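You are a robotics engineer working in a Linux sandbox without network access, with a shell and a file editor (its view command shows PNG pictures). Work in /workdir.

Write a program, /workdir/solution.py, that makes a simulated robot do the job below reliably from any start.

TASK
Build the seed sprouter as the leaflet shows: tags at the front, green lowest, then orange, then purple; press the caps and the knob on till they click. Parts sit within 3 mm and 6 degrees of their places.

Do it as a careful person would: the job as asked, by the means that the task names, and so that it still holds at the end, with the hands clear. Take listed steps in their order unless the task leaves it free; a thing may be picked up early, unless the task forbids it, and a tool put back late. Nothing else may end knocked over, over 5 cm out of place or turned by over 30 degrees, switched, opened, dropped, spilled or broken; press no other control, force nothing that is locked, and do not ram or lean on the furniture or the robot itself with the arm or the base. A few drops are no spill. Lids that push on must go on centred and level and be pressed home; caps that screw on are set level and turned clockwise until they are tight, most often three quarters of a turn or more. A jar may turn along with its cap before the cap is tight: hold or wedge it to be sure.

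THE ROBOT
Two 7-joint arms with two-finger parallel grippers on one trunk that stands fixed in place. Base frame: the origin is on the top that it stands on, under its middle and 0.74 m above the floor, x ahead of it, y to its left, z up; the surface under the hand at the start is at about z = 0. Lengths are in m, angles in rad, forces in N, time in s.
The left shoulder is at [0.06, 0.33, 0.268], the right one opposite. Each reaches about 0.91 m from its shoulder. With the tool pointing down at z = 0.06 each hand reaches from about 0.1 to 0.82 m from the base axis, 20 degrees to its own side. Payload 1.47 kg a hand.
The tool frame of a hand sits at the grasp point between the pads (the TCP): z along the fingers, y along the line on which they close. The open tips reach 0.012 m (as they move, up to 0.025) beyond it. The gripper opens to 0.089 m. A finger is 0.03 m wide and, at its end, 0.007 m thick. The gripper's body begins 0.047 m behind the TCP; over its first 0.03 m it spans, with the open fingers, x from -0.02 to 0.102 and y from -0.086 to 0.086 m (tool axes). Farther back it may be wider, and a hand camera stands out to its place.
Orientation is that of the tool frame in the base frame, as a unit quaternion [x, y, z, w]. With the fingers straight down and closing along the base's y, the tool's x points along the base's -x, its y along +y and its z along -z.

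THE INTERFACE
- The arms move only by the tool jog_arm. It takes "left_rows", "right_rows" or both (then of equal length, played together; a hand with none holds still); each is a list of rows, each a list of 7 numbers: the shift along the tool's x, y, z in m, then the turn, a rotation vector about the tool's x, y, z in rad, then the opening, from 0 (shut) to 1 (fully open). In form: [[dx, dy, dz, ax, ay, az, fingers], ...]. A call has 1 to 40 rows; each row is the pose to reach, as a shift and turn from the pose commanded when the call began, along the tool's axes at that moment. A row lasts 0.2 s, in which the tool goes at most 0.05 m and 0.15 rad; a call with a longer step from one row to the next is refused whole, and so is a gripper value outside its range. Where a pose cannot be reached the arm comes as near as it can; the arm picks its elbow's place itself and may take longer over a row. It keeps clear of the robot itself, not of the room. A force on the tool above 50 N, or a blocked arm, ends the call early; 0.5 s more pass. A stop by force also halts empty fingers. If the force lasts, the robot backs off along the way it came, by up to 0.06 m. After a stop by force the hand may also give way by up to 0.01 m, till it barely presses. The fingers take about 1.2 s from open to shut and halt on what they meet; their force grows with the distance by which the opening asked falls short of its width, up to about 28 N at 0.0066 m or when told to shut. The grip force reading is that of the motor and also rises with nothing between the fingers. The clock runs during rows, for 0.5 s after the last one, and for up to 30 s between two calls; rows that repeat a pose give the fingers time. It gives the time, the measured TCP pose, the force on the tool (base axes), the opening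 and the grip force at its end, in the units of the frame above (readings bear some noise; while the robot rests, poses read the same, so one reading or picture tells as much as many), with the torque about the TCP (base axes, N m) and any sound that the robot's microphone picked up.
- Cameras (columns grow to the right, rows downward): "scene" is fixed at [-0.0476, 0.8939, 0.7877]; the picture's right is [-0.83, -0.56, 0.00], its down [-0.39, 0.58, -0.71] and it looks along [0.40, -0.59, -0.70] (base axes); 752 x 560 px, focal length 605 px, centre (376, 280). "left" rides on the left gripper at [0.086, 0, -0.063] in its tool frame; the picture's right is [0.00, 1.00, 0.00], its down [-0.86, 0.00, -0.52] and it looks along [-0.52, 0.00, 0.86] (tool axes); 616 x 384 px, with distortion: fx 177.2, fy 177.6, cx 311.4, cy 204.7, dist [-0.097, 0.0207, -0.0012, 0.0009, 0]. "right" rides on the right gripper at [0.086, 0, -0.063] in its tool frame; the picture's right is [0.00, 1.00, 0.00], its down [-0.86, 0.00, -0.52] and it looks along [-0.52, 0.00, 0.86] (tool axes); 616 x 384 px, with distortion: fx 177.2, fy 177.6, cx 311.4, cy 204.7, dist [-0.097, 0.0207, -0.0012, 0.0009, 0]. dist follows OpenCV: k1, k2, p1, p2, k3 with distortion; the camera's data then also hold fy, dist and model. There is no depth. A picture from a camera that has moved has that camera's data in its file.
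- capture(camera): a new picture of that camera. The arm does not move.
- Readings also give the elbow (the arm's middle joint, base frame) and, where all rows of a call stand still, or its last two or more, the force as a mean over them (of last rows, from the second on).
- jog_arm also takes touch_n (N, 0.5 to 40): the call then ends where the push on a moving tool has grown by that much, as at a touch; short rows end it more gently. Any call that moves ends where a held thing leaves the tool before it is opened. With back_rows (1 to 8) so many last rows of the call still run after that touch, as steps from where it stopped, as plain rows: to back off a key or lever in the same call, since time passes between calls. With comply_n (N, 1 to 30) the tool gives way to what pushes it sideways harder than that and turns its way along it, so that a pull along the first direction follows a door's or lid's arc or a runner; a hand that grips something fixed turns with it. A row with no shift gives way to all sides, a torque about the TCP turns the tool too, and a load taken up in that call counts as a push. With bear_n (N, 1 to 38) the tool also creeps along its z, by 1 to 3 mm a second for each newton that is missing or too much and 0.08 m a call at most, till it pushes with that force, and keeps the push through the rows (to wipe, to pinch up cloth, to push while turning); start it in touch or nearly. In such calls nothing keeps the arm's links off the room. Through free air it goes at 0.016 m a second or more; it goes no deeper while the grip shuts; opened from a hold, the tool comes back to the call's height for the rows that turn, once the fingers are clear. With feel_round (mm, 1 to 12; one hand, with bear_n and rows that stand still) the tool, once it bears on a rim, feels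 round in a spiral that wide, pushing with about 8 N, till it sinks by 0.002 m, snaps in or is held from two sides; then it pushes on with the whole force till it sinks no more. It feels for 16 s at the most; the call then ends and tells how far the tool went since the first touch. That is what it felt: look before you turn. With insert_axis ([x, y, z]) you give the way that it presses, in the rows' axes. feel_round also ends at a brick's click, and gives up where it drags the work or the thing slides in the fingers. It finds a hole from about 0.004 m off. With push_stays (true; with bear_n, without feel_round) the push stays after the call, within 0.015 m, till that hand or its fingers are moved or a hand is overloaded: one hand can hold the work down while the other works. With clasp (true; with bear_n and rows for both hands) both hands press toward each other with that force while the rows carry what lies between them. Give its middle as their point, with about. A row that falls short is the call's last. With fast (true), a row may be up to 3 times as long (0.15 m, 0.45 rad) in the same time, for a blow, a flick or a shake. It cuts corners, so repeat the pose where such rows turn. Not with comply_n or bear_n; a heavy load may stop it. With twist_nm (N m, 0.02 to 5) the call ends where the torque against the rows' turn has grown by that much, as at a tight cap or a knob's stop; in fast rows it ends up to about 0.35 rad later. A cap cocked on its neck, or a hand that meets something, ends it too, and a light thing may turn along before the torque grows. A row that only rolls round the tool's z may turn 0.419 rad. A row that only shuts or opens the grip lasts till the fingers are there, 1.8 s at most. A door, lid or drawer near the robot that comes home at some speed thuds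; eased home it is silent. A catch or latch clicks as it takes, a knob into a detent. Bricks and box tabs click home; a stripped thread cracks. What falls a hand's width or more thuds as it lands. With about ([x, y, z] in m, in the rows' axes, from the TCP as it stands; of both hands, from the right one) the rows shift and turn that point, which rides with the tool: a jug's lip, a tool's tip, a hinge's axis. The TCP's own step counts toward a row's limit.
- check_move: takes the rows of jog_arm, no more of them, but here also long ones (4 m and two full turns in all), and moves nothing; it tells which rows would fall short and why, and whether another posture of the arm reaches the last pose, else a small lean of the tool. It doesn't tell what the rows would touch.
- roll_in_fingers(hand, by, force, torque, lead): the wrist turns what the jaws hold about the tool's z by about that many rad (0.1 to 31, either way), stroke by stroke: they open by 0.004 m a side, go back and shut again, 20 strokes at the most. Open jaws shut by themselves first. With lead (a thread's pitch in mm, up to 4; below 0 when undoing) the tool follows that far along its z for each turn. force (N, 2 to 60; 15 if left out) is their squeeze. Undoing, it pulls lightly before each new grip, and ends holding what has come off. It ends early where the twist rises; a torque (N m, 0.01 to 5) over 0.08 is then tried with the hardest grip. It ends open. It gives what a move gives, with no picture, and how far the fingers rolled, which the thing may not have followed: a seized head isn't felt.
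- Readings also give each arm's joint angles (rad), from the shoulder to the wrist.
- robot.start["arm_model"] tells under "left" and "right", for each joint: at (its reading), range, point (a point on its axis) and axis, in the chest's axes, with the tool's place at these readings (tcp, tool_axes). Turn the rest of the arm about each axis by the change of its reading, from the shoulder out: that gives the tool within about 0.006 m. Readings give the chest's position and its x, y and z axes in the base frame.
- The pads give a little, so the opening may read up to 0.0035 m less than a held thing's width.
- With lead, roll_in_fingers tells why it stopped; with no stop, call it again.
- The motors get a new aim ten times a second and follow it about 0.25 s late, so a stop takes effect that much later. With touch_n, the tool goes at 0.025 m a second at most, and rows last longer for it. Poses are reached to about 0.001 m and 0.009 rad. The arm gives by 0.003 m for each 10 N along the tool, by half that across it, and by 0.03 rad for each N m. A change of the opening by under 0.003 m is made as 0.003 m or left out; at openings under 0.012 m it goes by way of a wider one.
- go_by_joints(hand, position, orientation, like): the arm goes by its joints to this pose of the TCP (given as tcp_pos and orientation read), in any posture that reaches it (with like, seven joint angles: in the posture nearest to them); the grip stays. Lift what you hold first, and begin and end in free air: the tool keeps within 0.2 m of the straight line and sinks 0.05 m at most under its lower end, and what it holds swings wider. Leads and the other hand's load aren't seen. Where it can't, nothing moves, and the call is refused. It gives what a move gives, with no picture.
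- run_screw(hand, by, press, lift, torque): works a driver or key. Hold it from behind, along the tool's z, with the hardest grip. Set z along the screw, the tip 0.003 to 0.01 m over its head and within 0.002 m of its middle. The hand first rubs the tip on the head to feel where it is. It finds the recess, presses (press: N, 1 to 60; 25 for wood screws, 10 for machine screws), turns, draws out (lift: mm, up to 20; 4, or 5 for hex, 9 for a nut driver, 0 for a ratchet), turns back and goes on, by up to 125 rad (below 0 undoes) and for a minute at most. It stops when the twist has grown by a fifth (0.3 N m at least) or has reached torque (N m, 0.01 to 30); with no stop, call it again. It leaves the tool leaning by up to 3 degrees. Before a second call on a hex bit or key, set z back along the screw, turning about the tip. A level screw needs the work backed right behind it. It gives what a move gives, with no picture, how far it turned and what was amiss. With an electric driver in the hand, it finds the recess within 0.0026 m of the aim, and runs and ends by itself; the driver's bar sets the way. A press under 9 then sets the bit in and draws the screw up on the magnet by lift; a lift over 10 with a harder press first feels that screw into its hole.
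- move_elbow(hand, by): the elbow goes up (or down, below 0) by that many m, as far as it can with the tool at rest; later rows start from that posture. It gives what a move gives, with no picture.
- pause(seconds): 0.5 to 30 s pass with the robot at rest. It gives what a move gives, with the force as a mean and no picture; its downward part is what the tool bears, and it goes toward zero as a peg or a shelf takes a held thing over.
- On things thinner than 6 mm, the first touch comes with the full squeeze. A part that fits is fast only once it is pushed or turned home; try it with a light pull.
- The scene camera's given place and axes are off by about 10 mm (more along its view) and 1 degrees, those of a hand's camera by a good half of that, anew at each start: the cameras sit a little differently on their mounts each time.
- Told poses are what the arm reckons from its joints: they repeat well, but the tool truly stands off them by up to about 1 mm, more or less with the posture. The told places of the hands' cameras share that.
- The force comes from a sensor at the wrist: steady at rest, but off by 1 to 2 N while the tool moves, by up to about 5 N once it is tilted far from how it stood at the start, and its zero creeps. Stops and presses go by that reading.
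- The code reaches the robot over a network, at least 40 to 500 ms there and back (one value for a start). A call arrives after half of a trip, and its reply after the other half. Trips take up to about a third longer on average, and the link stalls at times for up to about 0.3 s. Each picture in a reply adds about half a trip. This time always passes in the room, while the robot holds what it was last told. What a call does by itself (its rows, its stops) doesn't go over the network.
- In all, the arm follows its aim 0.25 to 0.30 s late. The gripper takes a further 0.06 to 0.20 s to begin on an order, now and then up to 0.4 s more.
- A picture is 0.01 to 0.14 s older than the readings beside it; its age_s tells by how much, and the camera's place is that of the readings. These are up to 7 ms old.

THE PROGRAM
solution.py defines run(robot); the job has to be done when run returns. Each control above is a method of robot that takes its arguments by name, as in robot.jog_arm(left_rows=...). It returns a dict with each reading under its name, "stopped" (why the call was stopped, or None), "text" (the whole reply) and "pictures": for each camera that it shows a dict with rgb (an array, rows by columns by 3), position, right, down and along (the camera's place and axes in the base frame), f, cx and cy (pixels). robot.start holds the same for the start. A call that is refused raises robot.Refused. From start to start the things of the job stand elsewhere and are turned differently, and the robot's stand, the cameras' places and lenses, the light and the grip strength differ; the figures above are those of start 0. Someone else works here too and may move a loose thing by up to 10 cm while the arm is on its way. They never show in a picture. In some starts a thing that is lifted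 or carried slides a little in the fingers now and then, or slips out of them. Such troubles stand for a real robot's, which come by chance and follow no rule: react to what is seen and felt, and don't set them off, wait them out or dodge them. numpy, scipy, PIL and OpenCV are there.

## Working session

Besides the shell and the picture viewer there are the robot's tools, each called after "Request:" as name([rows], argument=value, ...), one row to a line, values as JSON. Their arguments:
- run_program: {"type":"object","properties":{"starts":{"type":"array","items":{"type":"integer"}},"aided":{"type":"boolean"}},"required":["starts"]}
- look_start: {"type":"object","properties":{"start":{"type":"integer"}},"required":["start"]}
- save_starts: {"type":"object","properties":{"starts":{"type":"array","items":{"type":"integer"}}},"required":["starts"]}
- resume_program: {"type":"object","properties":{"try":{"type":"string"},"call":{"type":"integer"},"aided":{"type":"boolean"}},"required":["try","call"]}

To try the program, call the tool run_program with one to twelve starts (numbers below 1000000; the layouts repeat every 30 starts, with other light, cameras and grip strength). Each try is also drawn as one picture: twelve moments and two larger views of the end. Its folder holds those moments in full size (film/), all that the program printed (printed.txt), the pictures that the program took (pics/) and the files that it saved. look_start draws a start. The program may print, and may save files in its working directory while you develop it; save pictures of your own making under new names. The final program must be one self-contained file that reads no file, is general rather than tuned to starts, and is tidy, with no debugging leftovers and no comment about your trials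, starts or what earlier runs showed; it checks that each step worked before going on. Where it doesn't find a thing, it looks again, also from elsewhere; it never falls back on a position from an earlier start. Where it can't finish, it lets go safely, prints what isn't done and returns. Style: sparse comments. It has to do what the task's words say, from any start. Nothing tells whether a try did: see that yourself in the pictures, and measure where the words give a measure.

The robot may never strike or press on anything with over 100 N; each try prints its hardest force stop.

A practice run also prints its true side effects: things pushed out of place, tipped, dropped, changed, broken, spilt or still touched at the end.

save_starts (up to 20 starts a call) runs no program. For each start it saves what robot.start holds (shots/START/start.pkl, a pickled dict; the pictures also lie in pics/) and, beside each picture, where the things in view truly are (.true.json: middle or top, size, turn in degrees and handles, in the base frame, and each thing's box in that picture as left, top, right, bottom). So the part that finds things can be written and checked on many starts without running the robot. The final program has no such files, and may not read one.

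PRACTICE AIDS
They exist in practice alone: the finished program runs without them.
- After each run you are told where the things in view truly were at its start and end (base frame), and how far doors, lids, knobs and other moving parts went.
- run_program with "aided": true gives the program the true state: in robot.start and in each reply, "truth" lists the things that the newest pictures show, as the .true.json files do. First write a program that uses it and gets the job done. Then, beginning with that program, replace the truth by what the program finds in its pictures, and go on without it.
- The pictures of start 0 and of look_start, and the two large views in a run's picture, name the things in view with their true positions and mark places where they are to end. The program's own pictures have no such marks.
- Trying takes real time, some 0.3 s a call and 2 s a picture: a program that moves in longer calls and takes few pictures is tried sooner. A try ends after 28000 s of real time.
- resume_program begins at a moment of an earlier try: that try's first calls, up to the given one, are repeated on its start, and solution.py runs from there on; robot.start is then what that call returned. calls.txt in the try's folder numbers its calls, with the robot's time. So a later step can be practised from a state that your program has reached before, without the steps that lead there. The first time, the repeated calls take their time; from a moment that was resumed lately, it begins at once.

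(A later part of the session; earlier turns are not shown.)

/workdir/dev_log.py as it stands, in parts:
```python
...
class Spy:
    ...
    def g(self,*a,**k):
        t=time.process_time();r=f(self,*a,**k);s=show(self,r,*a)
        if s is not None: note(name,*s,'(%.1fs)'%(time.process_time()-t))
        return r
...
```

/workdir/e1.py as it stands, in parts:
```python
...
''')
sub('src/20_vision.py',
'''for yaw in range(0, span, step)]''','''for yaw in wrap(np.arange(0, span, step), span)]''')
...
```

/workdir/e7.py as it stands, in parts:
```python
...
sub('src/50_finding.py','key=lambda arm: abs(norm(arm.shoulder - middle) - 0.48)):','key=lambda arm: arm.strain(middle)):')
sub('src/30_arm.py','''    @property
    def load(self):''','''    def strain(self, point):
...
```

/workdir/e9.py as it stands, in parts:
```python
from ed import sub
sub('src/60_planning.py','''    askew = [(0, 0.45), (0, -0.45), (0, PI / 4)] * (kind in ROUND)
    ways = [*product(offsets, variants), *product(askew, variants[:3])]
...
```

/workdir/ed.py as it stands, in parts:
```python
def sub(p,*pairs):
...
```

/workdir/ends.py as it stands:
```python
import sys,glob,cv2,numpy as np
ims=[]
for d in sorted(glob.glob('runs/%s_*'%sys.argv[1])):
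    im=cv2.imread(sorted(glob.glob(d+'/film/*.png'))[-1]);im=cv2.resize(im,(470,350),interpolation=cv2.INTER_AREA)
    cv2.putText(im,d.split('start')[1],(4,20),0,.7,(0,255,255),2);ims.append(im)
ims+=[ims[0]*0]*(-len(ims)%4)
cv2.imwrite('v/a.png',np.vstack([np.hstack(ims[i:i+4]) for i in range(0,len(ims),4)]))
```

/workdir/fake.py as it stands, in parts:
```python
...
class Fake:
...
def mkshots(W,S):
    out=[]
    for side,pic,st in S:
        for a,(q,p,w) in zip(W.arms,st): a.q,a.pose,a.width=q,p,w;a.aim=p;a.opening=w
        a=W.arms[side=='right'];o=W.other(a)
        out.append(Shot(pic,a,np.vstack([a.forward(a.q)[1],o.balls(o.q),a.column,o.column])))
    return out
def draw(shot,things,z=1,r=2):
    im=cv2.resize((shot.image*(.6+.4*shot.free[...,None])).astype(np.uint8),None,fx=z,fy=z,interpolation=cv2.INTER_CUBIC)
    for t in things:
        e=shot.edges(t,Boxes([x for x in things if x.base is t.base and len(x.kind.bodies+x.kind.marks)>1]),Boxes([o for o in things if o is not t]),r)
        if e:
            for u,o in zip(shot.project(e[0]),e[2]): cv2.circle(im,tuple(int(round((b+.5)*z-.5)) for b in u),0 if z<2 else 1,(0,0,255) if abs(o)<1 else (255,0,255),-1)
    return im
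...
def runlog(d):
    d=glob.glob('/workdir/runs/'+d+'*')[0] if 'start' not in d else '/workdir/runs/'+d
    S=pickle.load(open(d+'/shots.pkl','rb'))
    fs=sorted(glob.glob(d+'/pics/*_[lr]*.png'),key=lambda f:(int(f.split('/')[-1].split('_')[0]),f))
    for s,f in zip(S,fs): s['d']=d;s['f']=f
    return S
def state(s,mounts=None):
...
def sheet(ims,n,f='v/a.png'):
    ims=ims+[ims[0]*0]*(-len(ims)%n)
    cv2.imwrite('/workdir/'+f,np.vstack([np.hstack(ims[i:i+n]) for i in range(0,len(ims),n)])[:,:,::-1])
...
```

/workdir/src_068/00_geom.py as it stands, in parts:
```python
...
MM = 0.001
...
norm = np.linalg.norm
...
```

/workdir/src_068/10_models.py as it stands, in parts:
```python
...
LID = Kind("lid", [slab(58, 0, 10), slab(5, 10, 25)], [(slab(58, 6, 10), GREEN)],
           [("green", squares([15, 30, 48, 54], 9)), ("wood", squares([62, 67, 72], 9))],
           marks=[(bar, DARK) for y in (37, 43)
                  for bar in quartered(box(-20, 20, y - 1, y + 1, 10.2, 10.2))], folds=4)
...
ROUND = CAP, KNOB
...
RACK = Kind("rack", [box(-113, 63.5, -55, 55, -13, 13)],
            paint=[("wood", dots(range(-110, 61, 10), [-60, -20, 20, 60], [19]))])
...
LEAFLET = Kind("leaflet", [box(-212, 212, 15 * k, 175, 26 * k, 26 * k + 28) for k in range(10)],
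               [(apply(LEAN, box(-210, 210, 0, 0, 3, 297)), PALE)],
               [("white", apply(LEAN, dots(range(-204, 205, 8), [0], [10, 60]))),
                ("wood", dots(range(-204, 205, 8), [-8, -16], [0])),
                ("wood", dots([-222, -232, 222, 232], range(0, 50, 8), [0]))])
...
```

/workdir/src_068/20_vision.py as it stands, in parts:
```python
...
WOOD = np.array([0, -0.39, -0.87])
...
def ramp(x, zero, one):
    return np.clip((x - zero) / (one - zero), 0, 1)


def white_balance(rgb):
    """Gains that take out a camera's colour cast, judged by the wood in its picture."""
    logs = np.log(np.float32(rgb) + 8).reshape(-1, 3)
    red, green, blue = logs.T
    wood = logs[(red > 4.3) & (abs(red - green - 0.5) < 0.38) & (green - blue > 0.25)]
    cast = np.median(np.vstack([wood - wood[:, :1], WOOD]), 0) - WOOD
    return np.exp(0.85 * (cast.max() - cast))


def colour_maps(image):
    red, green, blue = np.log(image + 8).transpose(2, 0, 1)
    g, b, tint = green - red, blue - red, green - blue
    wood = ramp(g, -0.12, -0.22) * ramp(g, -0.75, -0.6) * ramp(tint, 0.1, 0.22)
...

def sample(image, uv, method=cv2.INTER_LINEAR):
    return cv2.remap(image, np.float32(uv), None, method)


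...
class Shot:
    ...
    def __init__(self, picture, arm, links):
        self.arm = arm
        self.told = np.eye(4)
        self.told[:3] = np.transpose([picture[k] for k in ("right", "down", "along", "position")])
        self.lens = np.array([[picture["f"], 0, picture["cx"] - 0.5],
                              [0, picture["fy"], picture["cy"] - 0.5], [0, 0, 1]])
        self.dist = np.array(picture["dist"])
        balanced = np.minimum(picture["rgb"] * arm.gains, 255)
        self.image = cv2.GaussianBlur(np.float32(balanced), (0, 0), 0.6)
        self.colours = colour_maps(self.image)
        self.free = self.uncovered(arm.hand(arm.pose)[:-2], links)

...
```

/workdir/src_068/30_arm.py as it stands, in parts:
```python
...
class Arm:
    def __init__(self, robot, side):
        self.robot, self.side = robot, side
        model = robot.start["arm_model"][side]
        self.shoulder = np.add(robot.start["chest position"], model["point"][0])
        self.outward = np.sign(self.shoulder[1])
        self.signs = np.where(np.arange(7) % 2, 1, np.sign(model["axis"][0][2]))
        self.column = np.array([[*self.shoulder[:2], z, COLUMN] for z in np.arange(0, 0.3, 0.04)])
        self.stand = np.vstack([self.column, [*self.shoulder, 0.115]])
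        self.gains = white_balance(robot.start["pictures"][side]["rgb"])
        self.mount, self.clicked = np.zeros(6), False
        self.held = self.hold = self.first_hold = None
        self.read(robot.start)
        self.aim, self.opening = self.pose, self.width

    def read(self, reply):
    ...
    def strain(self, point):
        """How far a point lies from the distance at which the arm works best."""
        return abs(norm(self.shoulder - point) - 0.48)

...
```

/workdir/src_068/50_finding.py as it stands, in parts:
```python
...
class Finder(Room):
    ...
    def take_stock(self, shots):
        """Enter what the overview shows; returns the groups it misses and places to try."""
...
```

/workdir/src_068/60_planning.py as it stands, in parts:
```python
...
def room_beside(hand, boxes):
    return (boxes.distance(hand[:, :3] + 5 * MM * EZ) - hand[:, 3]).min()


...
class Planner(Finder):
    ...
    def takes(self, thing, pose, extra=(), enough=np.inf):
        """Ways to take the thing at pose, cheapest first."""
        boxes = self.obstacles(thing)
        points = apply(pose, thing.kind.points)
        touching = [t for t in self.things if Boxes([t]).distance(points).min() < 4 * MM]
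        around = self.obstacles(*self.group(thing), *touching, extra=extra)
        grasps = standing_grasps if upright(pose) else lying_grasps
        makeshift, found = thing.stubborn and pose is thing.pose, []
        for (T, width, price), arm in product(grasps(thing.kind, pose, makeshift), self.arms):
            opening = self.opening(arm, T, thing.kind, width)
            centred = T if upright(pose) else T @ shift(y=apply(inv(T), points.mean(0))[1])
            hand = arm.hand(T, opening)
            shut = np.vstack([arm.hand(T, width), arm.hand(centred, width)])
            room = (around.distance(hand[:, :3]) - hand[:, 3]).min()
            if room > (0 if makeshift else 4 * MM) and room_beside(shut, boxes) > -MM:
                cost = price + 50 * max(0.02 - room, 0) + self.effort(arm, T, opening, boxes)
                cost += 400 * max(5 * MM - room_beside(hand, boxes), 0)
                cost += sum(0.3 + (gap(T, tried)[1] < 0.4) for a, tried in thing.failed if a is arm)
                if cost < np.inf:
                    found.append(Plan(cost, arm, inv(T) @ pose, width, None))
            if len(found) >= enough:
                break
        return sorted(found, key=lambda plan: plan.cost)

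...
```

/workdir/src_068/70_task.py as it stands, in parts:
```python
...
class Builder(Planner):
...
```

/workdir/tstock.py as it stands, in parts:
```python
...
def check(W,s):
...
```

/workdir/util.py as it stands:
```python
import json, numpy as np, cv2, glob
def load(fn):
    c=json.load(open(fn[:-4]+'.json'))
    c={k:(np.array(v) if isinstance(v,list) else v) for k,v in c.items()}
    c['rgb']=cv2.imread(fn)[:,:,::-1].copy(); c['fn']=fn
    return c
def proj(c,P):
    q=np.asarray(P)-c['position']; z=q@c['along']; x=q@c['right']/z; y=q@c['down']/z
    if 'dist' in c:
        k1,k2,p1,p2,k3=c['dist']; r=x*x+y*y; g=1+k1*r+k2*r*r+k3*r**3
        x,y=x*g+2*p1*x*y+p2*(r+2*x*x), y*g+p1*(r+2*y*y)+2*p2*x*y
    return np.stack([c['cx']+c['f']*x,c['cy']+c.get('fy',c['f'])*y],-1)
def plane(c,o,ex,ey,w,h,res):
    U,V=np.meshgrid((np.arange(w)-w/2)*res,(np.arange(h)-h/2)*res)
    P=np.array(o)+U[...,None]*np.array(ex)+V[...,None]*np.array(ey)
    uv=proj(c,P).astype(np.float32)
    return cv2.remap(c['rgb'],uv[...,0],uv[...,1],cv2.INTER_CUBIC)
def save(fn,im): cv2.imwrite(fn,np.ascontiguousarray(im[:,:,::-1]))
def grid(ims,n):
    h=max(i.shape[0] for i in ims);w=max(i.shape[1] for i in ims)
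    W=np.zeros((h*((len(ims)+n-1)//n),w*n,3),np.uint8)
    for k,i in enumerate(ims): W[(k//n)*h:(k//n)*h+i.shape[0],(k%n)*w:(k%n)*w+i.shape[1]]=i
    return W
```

View /workdir/v/b.png

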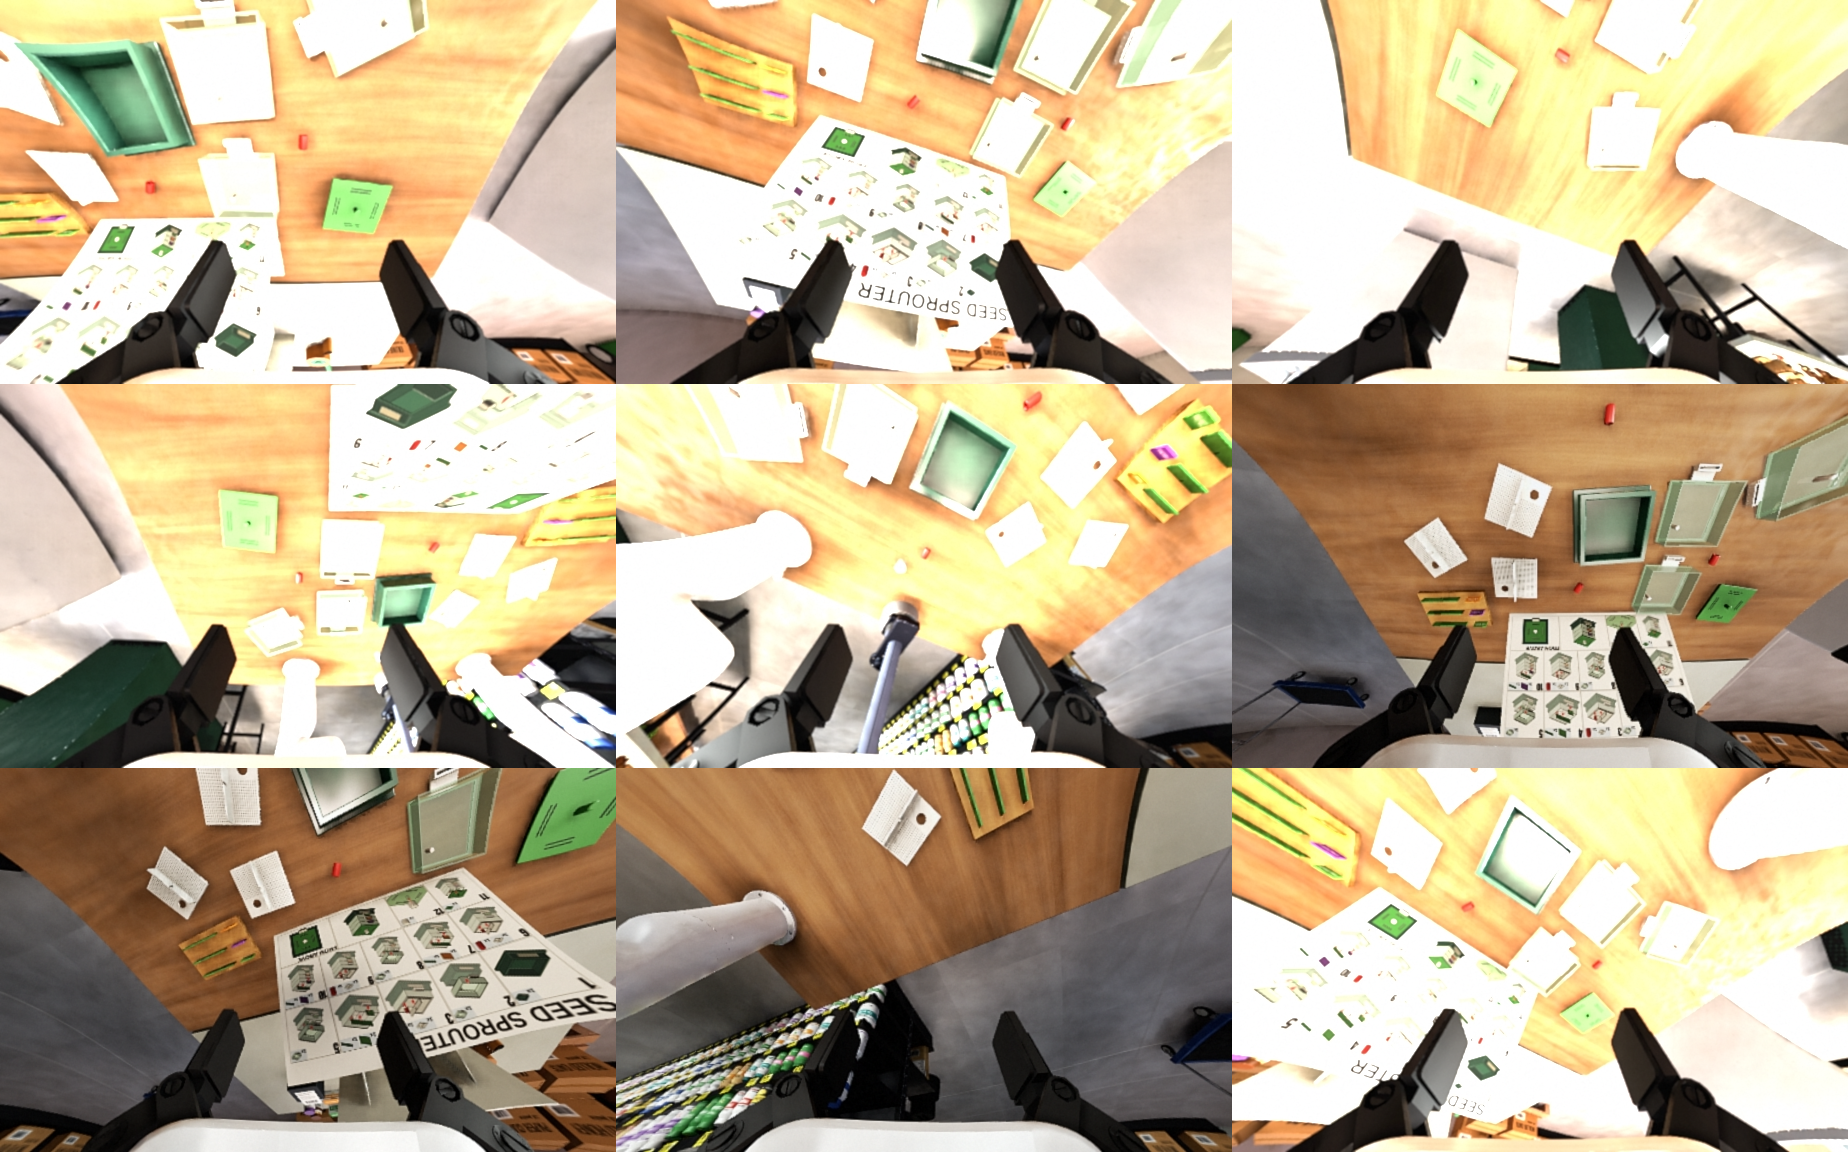

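```bash
cd /workdir && cp solution_068.py solution.py; cat > tclip.py <<'EOF'
from fake import *
seen={}
for f in glob.glob('runs/*/pics/000_[lr]*.png')+glob.glob('shots/*/pics/000_[lr]*.png'):
    n=f.split('/')[1].split('start')[-1];side=f[-9:-4].strip('_')
    if (n,side) in seen: continue
    im=cv2.imread(f)[:,:,::-1].astype(float);r,g,b=im.reshape(-1,3).T
    w=(r>70)&(np.log((r+8)/(b+8))>.3)&(np.log((g+8)/(b+8))>.25)&(r>=g)
    seen[n,side]=((r[w]>250).mean(),np.median(im.reshape(-1,3)[w],0),f)
for k,v in sorted(seen.items(),key=lambda e:-e[1][1][1])[:16]: print(k,round(v[0],2),v[1],v[2])
print(len(seen),np.percentile([v[1][1] for v in seen.values()],[0,1,10,50,90,99]))
EOF
python3 tclip.py; grep -v "rate" runs/069_start243/log.txt | cut -c1-200 | head -20; python3 - <<'EOF'
import cv2,numpy as np
d='/workdir/runs/068_start243/pics/'
for f,pts in (('000_left',[(450,60),(330,130),(420,150),(355,190),(220,70),(245,175),(303,142),(110,100),(40,215),(68,219),(60,120)]),('010_left',[(330,30),(200,120),(245,55),(390,130),(330,56),(450,80)]),('037_left',[(400,40),(500,200),(352,245),(370,130),(300,80),(290,100),(60,80),(236,138)])):
    im=cv2.imread(d+f+'.png')[:,:,::-1];print(f,[(p,im[p[1],p[0]].tolist()) for p in pts])
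EOF
```

```text
('243', 'left') 0.81 [255. 209. 133.] runs/068_start243/pics/000_left.png
('194', 'left') 0.24 [238. 170. 109.] runs/051_start194/pics/000_left.png
('179', 'left') 0.07 [217. 153.  92.] runs/048_start179/pics/000_left.png
('1', 'left') 0.03 [209. 146.  98.] shots/1/pics/000_left.png
('216', 'right') 0.18 [214. 144.  92.] runs/056_start216/pics/000_right.png
('235', 'right') 0.0 [196. 142.  87.] runs/059_start235/pics/000_right.png
('39', 'left') 0.0 [194. 142.  87.] runs/032_start39/pics/000_left.png
('187', 'left') 0.0 [206. 142.  86.] runs/051_start187/pics/000_left.png
('25', 'left') 0.0 [199. 142.  86.] shots/25/pics/000_left.png
('217', 'left') 0.0 [208. 140.  86.] runs/058_start217/pics/000_left.png
('142', 'left') 0.0 [192. 139.  87.] runs/037_start142/pics/000_left.png
('146', 'right') 0.04 [203. 138.  82.] runs/038_start146/pics/000_right.png
('112', 'right') 0.01 [195. 137.  83.] runs/033_start112/pics/000_right.png
('26', 'left') 0.0 [195. 135.  87.] shots/26/pics/000_left.png
('241', 'left') 0.0 [197. 134.  79.] runs/068_start241/pics/000_left.png
('245', 'left') 0.0 [193. 134.  80.] runs/068_start245/pics/000_left.png
372 [ 65.    80.71  91.   109.   127.9  144.58]
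#7 t16     go_by_joints left {} pos [400.3 479.5 329.6] F [-0.1, 0.0, 0.0] w 0.089 
#12 t27     go_by_joints left {} pos [239.8  60.3 329.5] F [0.2, 0.0, 0.0] w 0.089 
#22 t50     go_by_joints right {} pos [239.6 -60.3 330.2] F [-0.3, -0.1, -0.2] w 0.089 
#23 t50 take_stock ['lid', 'tray', 'tray', 'tray', 'knob', 'cap'] [array([ 5.3 ,  3.33,  7.01, 12.22, -1.04,  0.84]), array([ -0.11,   0.58,  -1.25,   3.73,  -1.12, -11.36])] (21.7s)
#25 t80     go_by_joints right {} pos [ 152.2 -385.   326.5] F [-0.2, 0.1, -0.3] w 0.089 
#26 t80 overlook 0.056 -0.33 (1.4s)
#29 t95     go_by_joints left {} pos [251.  146.9 326.5] F [0.4, -0.1, 0.1] w 0.089 
#30 t95 overlook 0.336 0.218 (1.1s)
#32 t99 overlook 0.504 0.21 (1.4s)
#34 t109 overlook 0.792 -0.182 (1.1s)
#37 t125     go_by_joints right {} pos [ -47.4 -474.9  326.8] F [-0.2, 0.0, -0.5] w 0.089 
#38 t125 overlook 0.008 -0.378 (1.5s)
#41 t141     go_by_joints right {} pos [ 193.4 -211.3  327.2] F [0.0, -0.2, -0.2] w 0.089 
#42 t141 overlook 0.2 -0.2 (1.6s)
#44 t150     go_by_joints right {} pos [ 187.4 -603.8  326.8] F [0.1, 0.0, 0.0] w 0.089 
#45 t150 overlook 0.2 -0.6 (0.9s)
#48 t170 overlook 0.47 -0.2 (1.6s)
#51 t183 overlook 0.47 -0.6 (1.2s)
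#53 t190     go_by_joints left {} pos [188.9  90.3 326.8] F [0.1, -0.3, 0.0] w 0.089 
#54 t190 overlook 0.2 0.2 (1.1s)
000_left [((450, 60), [253, 191, 123]), ((330, 130), [255, 228, 147]), ((420, 150), [255, 221, 143]), ((355, 190), [159, 219, 135]), ((220, 70), [255, 255, 255]), ((245, 175), [255, 255, 255]), ((303, 142), [255, 136, 115]), ((110, 100), [94, 148, 108]), ((40, 215), [249, 213, 108]), ((68, 219), [255, 244, 126]), ((60, 120), [199, 168, 132])]
010_left [((330, 30), [255, 255, 173]), ((200, 120), [255, 227, 147]), ((245, 55), [222, 255, 183]), ((390, 130), [255, 255, 254]), ((330, 56), [255, 189, 161]), ((450, 80), [255, 255, 194])]
037_left [((400, 40), [255, 255, 164]), ((500, 200), [255, 255, 216]), ((352, 245), [206, 255, 168]), ((370, 130), [255, 255, 255]), ((300, 80), [255, 255, 255]), ((290, 100), [255, 255, 255]), ((60, 80), [86, 108, 20]), ((236, 138), [255, 128, 101])]
```

```bash
cd /workdir && python3 - <<'EOF'
from ed import sub
sub('src/20_vision.py','''def white_balance(rgb):
    """Gains that take out a camera's colour cast, judged by the wood in its picture."""
    logs = np.log(np.float32(rgb) + 8).reshape(-1, 3)
    red, green, blue = logs.T
    wood = logs[(red > 4.3) & (abs(red - green - 0.5) < 0.38) & (green - blue > 0.25)]
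    cast = np.median(np.vstack([wood - wood[:, :1], WOOD]), 0) - WOOD
    return np.exp(0.85 * (cast.max() - cast))


def colour_maps(image):
    red, green, blue = np.log(image + 8).transpose(2, 0, 1)
    g, b, tint''','''def overexposed(rgb):
    """Whether the red of most of the wood in a picture is cut off."""
    red, green, blue = np.float32(rgb).reshape(-1, 3).T
    return np.median(np.append(red[(red >= green) & (green > 1.3 * blue + 2)], 0)) > 250


def white_balance(rgb):
    """Gains that take out a camera's colour cast, judged by the wood in its picture."""
    logs = np.log(np.float32(rgb) + 8).reshape(-1, 3)
    red, green, blue = logs.T
    wood = logs[(red > 4.3) & (abs(red - green - 0.5) < 0.38) & (green - blue > 0.25)]
    cast = np.median(np.vstack([wood - wood[:, :1], WOOD]), 0) - WOOD
    return np.exp(0.85 * (cast.max() - cast))


def restored(image):
    """An overexposed picture with its cut-off channels guessed from the blue one."""
    blue = image[..., 2:]
    white = ramp(blue, 220, 240)
    guess = (blue + 8) * [2.7, 1.65, 1] * (1 - white) + 600 * white
    return np.maximum(image, guess * np.maximum(ramp(image, 240, 254), white * (image.min(2, keepdims=True) > 220)))


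def colour_maps(image):
    red, green, blue = np.log(image + 8).transpose(2, 0, 1)
    g, b, tint''',
'''        self.colours = colour_maps(self.image)''','''        self.colours = colour_maps(restored(self.image) if arm.dazzled else self.image)''')
sub('src/30_arm.py','''        self.gains = white_balance(robot.start["pictures"][side]["rgb"])
''','''        picture = robot.start["pictures"][side]["rgb"]
        self.dazzled = overexposed(picture)
        self.gains = 1.0 if self.dazzled else white_balance(picture)
''')
EOF
cat > t243.py <<'EOF'
from fake import *
S=runlog('069_start243')
def paint(sh):
    c=dict(wood=(150,100,50),pale=(120,120,160),white=(130,130,90),green=(0,220,0),teal=(0,120,120),red=(255,0,0),purple=(200,0,255),orange=(100,50,0))
    return np.uint8(np.clip(sum(sh.colours[k][...,None]*np.array(v) for k,v in c.items()),0,255))
ims=[]
for i in map(int,sys.argv[1:]):
    W,sh=state(S[i]);ims+=[np.uint8(sh.image),paint(sh)]
sheet(ims,2)
print([(i,s['side']) for i,s in enumerate(S)])
EOF
python3 t243.py 2 3 5
```

```text
[(0, 'left'), (1, 'right'), (2, 'left'), (3, 'left'), (4, 'left'), (5, 'left'), (6, 'right'), (7, 'right'), (8, 'right'), (9, 'right'), (10, 'right'), (11, 'left'), (12, 'left'), (13, 'right'), (14, 'right'), (15, 'right'), (16, 'right'), (17, 'right'), (18, 'right'), (19, 'left'), (20, 'left'), (21, 'right'), (22, 'right')]
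```

View /workdir/v/a.png

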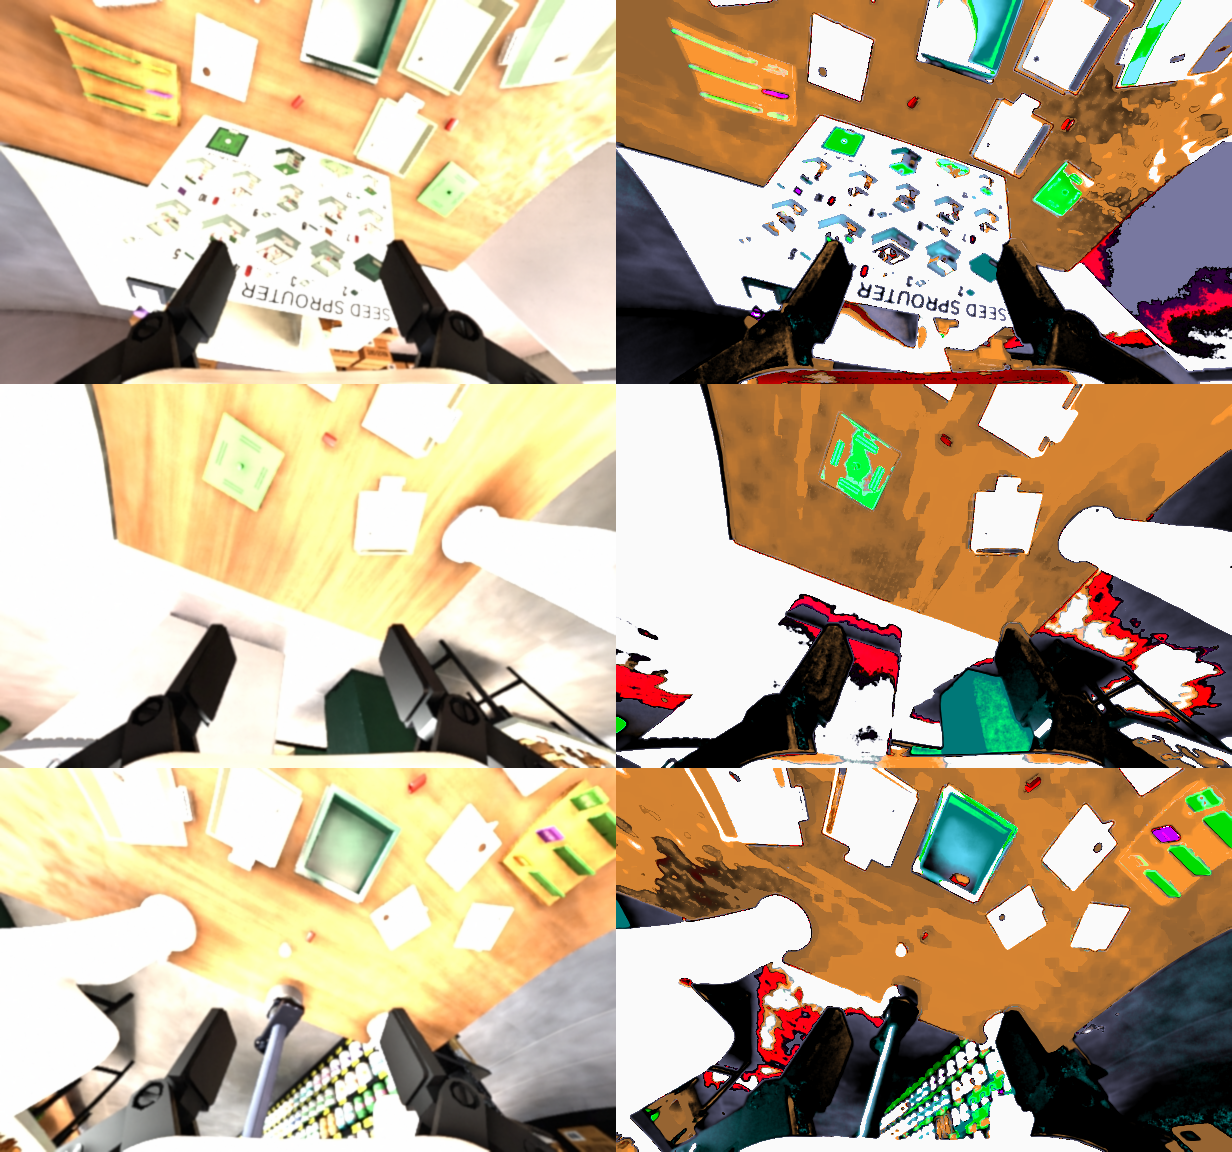

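```bash
cd /workdir && python3 - <<'EOF'
from ed import sub
import re
s=open('src/20_vision.py').read()
a=s.index('def restored(');b=s.index('def colour_maps')
s=s[:a]+s[b:]
open('src/20_vision.py','w').write(s)
sub('src/20_vision.py','''def sample(image''','''def glare_maps(image):
    """Colours in an overexposed picture, whose cut-off parts are told apart by what is left."""
    red, green, blue = image.transpose(2, 0, 1)
    yellowish, greenish = ramp(green - blue, 30, 48), ramp(green - red, 2, 10)
    white = ramp(np.ptp(image, axis=2), 48, 30)
    maps = {"wood": yellowish * (1 - greenish), "green": yellowish * greenish,
            "pale": white, "white": white,
            "red": (1 - yellowish) * ramp(red - np.maximum(green, blue), 35, 55)}
    return {name: np.where(image.max(2) > 245, maps.get(name, values), values)
            for name, values in colour_maps(image).items()}


def sample(image''',
'''colour_maps(restored(self.image) if arm.dazzled else self.image)''','''(glare_maps if arm.dazzled else colour_maps)(self.image)''')
EOF
python3 t243.py 2 3 5
cat > t243b.py <<'EOF'
from tstock import *
S=runlog('069_start243')
W=Builder(Fake(243,S[0]['d']));W.note=print
def pic(s): p=dict(s['pic']);p['rgb']=cv2.imread(s['f'])[:,:,::-1].copy();return p
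shots=mkshots(W,[(s['side'],pic(s),s['arms']) for s in S[:10]])
m=W.take_stock(shots);print([g[0].kind.name for g in m[0]],check(W,243),[a.mount for a in W.arms])
print([(t.kind.name,t.middle) for t in W.things if t.kind in ROUND+(LID,RACK,LEAFLET)])
sheet([draw(s,W.things) for s in shots[:6]],3,'v/b.png')
EOF
python3 t243b.py
```

```text
[(0, 'left'), (1, 'right'), (2, 'left'), (3, 'left'), (4, 'left'), (5, 'left'), (6, 'right'), (7, 'right'), (8, 'right'), (9, 'right'), (10, 'right'), (11, 'left'), (12, 'left'), (13, 'right'), (14, 'right'), (15, 'right'), (16, 'right'), (17, 'right'), (18, 'right'), (19, 'left'), (20, 'left'), (21, 'right'), (22, 'right')]
[] ['ba 0.7 -90', 'si 1.7 0', 'si 0.8 0', 'si 2.0 1', 'tr 1.1 -0', 'tr 0.8 -0', 'tr 0.6 0'] [array([0.0047, 0.0034, 0.0074, 0.012 , 0.0004, 0.0012]), array([ 0.0001,  0.0007, -0.0015,  0.0034, -0.0024, -0.0104])]
[('leaflet', array([0.5862, 0.0501, 0.131 ])), ('lid', array([0.5603, 0.4268, 0.0125])), ('rack', array([ 0.5826, -0.3258,  0.0065])), ('knob', array([0.1387, 0.0678, 0.012 ])), ('cap', array([0.5114, 0.0127, 0.0073])), ('cap', array([0.432 , 0.3244, 0.0073])), ('cap', array([0.1928, 0.0306, 0.0073]))]
```

View /workdir/v/a.png

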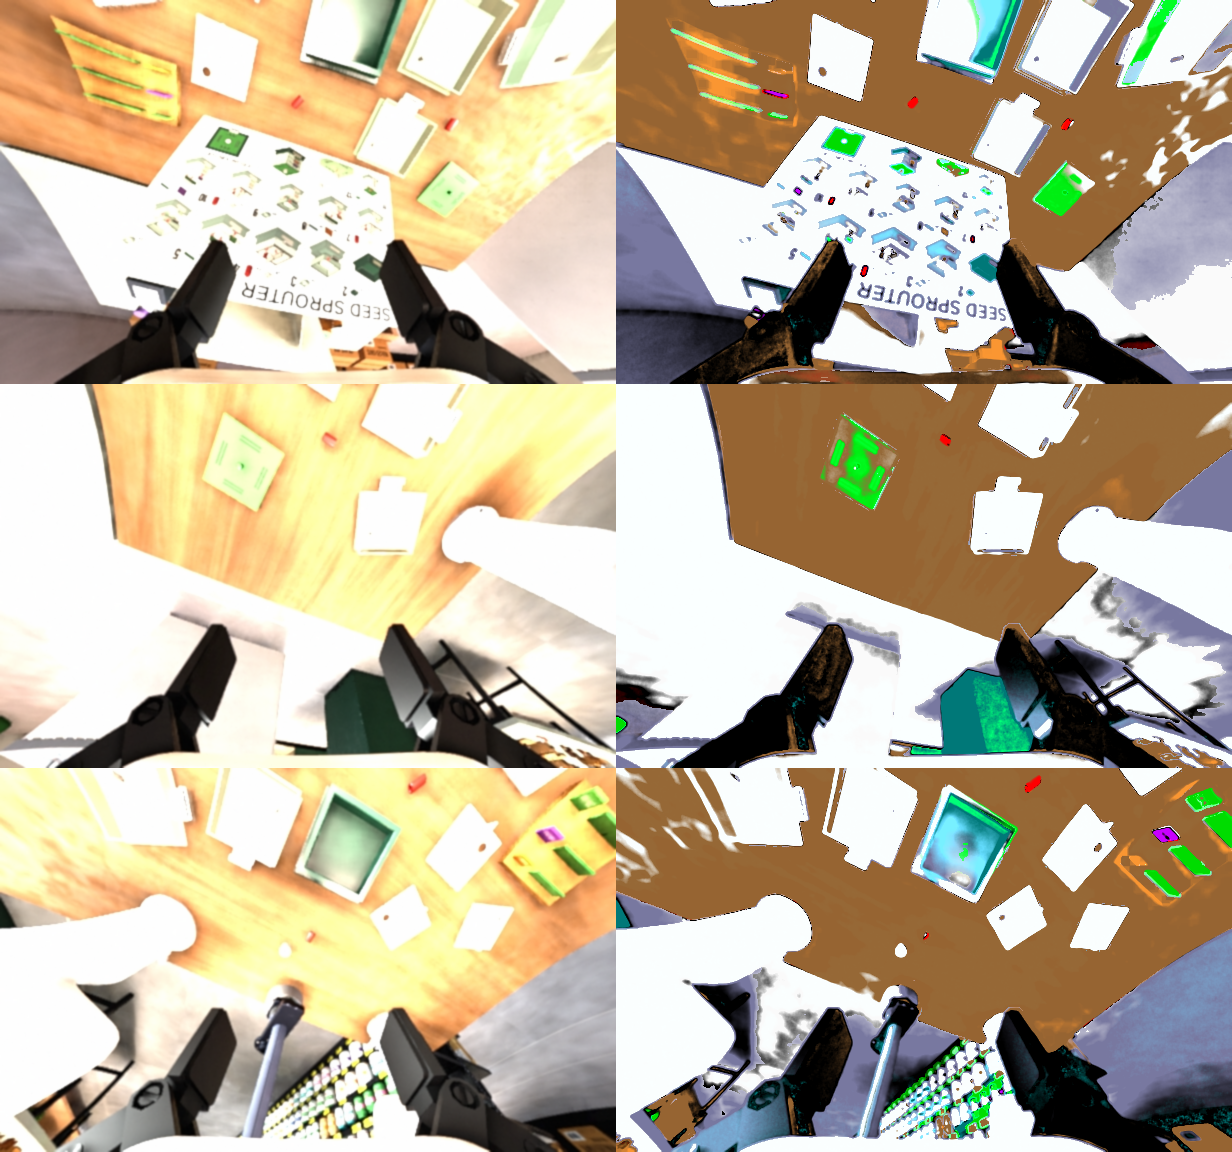

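```bash
cd /workdir && python3 - <<'EOF'
from ed import sub
sub('src/30_arm.py','''        return abs(norm(self.shoulder - point) - 0.48)''','''        return abs(norm(self.shoulder - point) - 0.48) + 0.2 * self.dazzled''')
sub('src/60_planning.py','''                cost += 400 * max(5 * MM - room_beside(hand, boxes), 0)
''','''                cost += 400 * max(5 * MM - room_beside(hand, boxes), 0) + 0.6 * arm.dazzled
''')
EOF
cat > tclip2.py <<'EOF'
from fake import *
print(sorted({(f.split('/')[1].split('start')[-1],f[-9:-4]) for f in glob.glob('runs/*/pics/000_[lr]*.png')+glob.glob('shots/*/pics/000_[lr]*.png') if overexposed(cv2.imread(f)[:,:,::-1])}))
EOF
python3 tclip2.py; ./build.sh dev_log.py
```

```text
[('243', '_left')]
```

Request:
run_program(starts=[243], aided=true)

```text
start 243: the program ran to its end; ended at 1704 s after 718 calls; force stops 0; side effects: none; picture: runs/070_start243/film.png
truly, at the start (base frame, m): sprouter basin middle [0.369, 0.06, 0.023], turned -84.0 degrees; sprouting tray middle [0.324, 0.221, 0.021], turned -88.0 degrees; seed sieve middle [0.329, -0.123, 0.014], turned 68.0 degrees; sieve divider middle [0.544, -0.327, 0.017], turned -87.0 degrees; mung tag middle [0.62, -0.236, 0.019], turned -87.0 degrees; sprouting tray middle [0.495, 0.217, 0.021], turned -91.0 degrees; seed sieve middle [0.493, -0.136, 0.014], turned -91.0 degrees; sieve divider middle [0.584, -0.325, 0.017], turned -87.0 degrees; lentil tag middle [0.54, -0.24, 0.019], turned -87.0 degrees; seed sieve middle [0.422, -0.31, 0.014], turned -63.0 degrees; sieve divider middle [0.624, -0.323, 0.017], turned -87.0 degrees; radish tag middle [0.58, -0.238, 0.019], turned -87.0 degrees; sprouting tray middle [0.268, 0.389, 0.021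], turned 26.0 degrees; sprouter lid middle [0.56, 0.428, 0.013], turned 82.0 degrees; siphon cap middle [0.513, 0.014, 0.008], turned -26.0 degrees; siphon cap middle [0.193, 0.032, 0.008], turned -178.0 degrees
truly, at the end (base frame, m): sprouter basin middle [0.369, 0.06, 0.023], turned -84.0 degrees; sprouting tray middle [0.357, 0.059, 0.06], turned -84.0 degrees; seed sieve middle [0.37, 0.061, 0.057], turned -84.0 degrees; sprouting tray middle [0.357, 0.059, 0.095], turned -84.0 degrees; seed sieve middle [0.369, 0.061, 0.092], turned -84.0 degrees; lentil tag middle [0.291, 0.052, 0.099], turned 96.0 degrees; seed sieve middle [0.369, 0.06, 0.127], turned -84.0 degrees; radish tag middle [0.291, 0.053, 0.134], turned 96.0 degrees; sprouting tray middle [0.356, 0.06, 0.13], turned -84.0 degrees; sprouter lid middle [0.368, 0.06, 0.157], turned 6.0 degrees; siphon cap middle [0.398, 0.037, 0.091], turned 177.0 degrees; siphon cap middle [0.397, 0.038, 0.126], turned 162.0 degrees; lid knob middle [0.368, 0.06, 0.167], turned 156.0 degrees; slotted parts board middle [0.582, -0.3, 0.007], turned -87.0 degrees
Setback: the green tag does not go in.
Setback: the green tag is not where it was.
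Setback: the green tag is not where it was.
Setback: the knob left the fingers.
The sprouter is built.
```

```bash
cd /workdir; grep -n "green tag" runs/070_start243/log.txt | cut -c1-150 | head -40; awk '/plan green tag/{f=1} f' runs/070_start243/log.txt | grep "short\|confirm\|TAP\|TROUBLE\|seen\|down\|find_part" | head -60 | cut -c1-130; python3 ends.py 070
```

```text
154:#220 t554 plan green tag right 0.09 True [0.29 0.05 0.05]
157:#224 t564 refine green tag 0.967 [0.02 0.07 0.56]
201:#276 t679 TROUBLE the green tag does not go in
205:#282 t694 plan green tag right 0.392 True [0.29 0.05 0.05]
206:#284 t698 rate green tag 0.668 [ 297.96 -124.01   13.  ] (0.0s)
207:#284 t698 rate green tag 0.679 [ 298.13 -124.32   13.  ] (0.0s)
208:#284 t698 rate green tag 0 [ 289.79 -129.65   13.  ] (0.0s)
209:#284 t698 rate green tag 0.69 [ 297.84 -123.76   13.  ] (0.0s)
210:#284 t698 rate green tag 0 [ 303.11 -133.25   13.  ] (0.0s)
212:#286 t702 refine green tag 0.306 [-0.   -0.35  5.75]
213:#286 t702 TROUBLE the green tag is not where it was
215:#286 t702 plan green tag right 0.692 True [0.29 0.05 0.05]
216:#288 t712 rate green tag 0 [ 296.82 -125.73   13.  ] (0.0s)
217:#288 t712 rate green tag 0 [ 307.84 -123.76   13.  ] (0.0s)
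218:#288 t712 rate green tag 0.735 [ 289.19 -130.58   13.  ] (0.0s)
219:#288 t712 rate green tag 0 [ 297.84 -113.76   13.  ] (0.0s)
220:#288 t712 rate green tag 0.704 [ 289.18 -130.56   13.  ] (0.0s)
223:#288 t712 plan green tag right 0.711 True [0.29 0.05 0.05]
224:#290 t714 rate green tag 0.557 [ 287.63 -130.92   13.  ] (0.0s)
225:#290 t714 rate green tag 0 [ 287.66 -131.01   13.  ] (0.0s)
226:#290 t714 rate green tag 0 [ 283.66 -133.02   13.  ] (0.0s)
227:#290 t714 rate green tag 0 [ 287.71 -131.03   13.  ] (0.0s)
228:#290 t714 rate green tag 0.558 [ 287.64 -130.95   13.  ] (0.0s)
230:#292 t718 refine green tag 0.278 [ -0.01   0.58 -11.83]
231:#292 t718 TROUBLE the green tag is not where it was
233:#292 t718 plan green tag left 0.798 True [0.29 0.05 0.05]
235:#296 t730 rate green tag 0 [ 287.36 -131.73   13.  ] (0.0s)
236:#296 t730 rate green tag 0 [ 297.22 -127.04   13.  ] (0.0s)
237:#296 t730 rate green tag 0 [ 278.75 -136.52   13.  ] (0.0s)
238:#296 t730 rate green tag 0 [ 282.73 -123.81   13.  ] (0.0s)
239:#296 t730 rate green tag 0 [ 292.43 -140.33   13.  ] (0.0s)
240:#298 t733 rate green tag 0 [ 288.78 -132.42   13.  ] (0.0s)
241:#298 t733 rate green tag 0 [ 298.48 -125.68   13.  ] (0.0s)
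242:#298 t733 rate green tag 0 [ 277.64 -130.95   13.  ] (0.0s)
243:#298 t733 rate green tag 0 [ 293.71 -117.4    13.  ] (0.0s)
244:#298 t733 rate green tag 0 [ 287.64 -140.95   13.  ] (0.0s)
252:#313 t778 rate green tag 0.95 [ 288.27 -130.8     1.5 ] (0.0s)
255:#313 t778 plan green tag left 2.12 False [0.4  0.46 0.  ]
256:#315 t794 rate green tag 0.964 [ 288.23 -131.53    1.5 ] (0.0s)
258:#317 t798 refine green tag 0.956 [0.13 0.   0.  ]
#222 t558 seen 1.444 0.006
#234 t592 short 8.1 [0.34 0.84] [0. 0.]
#236 t597 short 8.1 [ 0.34 -0.16] [ 0. -1.]
#238 t600 short 16.1 [-0.36  0.44] [-0.8  0.6]
#240 t605 short 6.7 [-1.16 -0.66] [-1.  -0.6]
#242 t608 short 15.7 [ 0.64 -0.26] [ 1.2 -0.8]
#244 t612 short 17.2 [0.24 1.94] [-0.2  1.8]
#249 t623 short 8.3 [0.38 0.36] [0. 0.]
#251 t627 short 8.3 [-0.22 -0.74] [ 0. -1.]
#253 t630 short 16.3 [-0.82  0.86] [-0.6  1. ]
#255 t635 short 15.5 [ 1.08 -0.34] [ 1.  -0.6]
#257 t639 short 16.7 [0.78 1.56] [0.4 1.4]
#259 t644 short 13.2 [-1.12 -0.14] [-1.2 -0.2]
#261 t647 short 16.5 [ 0.88 -2.04] [ 0.6 -1.8]
#263 t653 short 8.3 [-0.42 -0.84] [-0.8 -1.6]
#265 t656 short 17.2 [-0.42  2.16] [-0.6  2.2]
#267 t660 short 17.4 [1.98 0.96] [1.4 0.6]
#269 t664 short 17.0 [-1.42  1.56] [-1.8  1. ]
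#271 t669 short 13.9 [-0.32 -1.74] [-0.4 -2.4]
#273 t673 short 16.4 [ 1.48 -1.24] [ 1.8 -1.2]
#275 t678 short 11.2 [-1.02 -1.74] [-1.8 -1.2]
#276 t679 TROUBLE the green tag does not go in
#280 t691 down 8.3
#284 t698 seen 2.491 0.005
#286 t702 TROUBLE the green tag is not where it was
#288 t712 seen 11.011 0.006
#290 t714 seen 1.591 0.012
#292 t718 TROUBLE the green tag is not where it was
#310 t764 find_part [ 288. -130.    2.] tilt 90 err [-1. -0. -0.] true tilt 90 (8.0s)
#313 t778 seen 13.706 3.137
#315 t794 seen 0.814 0.008
#326 t823 down 0.201
#330 t830 seen 0.919 0.011
#341 t859 down -0.752
#347 t880 seen 1.37 0.0
#358 t904 short 7.5 [ 0.46 -0.41] [0. 0.]
#360 t908 short 8.3 [0.26 0.59] [-0.2  1. ]
#362 t914 short -0.2 [ 0.16 -1.01] [-0.4 -1. ]
#365 t917 confirm 0.867 [ -1.54  -0.81   1.24  19.56  -1.62 -19.88]
#367 t922 seen 0.637 0.006
#378 t948 short 12.001 [0.08 0.3 ] [0. 0.]
#380 t954 short 4.701 [ 0.58 -0.4 ] [ 0. -1.]
#383 t957 confirm 0.964 [ 1.49  0.29  1.06 -0.3  -5.31 -7.49]
#386 t964 TAP -0.199
#391 t978 seen 0.16 0.002
#402 t1000 short -0.585 [0.11 0.46] [0. 0.]
#405 t1003 confirm 0.888 [-0.12 -0.33  0.04 -3.11  1.24 -3.68]
#407 t1010 seen 0.538 0.001
#418 t1035 short -0.873 [-0.12  0.41] [0. 0.]
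#421 t1038 confirm 0.621 [  1.48   4.    10.97  81.   -66.83   5.32]
#424 t1045 TAP -0.3
#427 t1052 seen 1.02 0.0
#438 t1079 short 0.499 [0.24 0.2 ] [0. 0.]
#454 t1098 seen 0.631 0.001
#466 t1129 short 7.6 [0.17 0.51] [0. 0.]
#468 t1135 short -0.1 [ 0.47 -0.19] [ 0. -1.]
#471 t1138 confirm 0.833 [ 0.66 -0.93 -0.08 15.21  0.95 -6.68]
#473 t1143 seen 0.489 0.005
#484 t1170 short -0.6 [-0.14  0.25] [0. 0.]
#487 t1173 confirm 0.938 [  0.04  -0.17  -0.07 -12.43  -2.05  -2.18]
```

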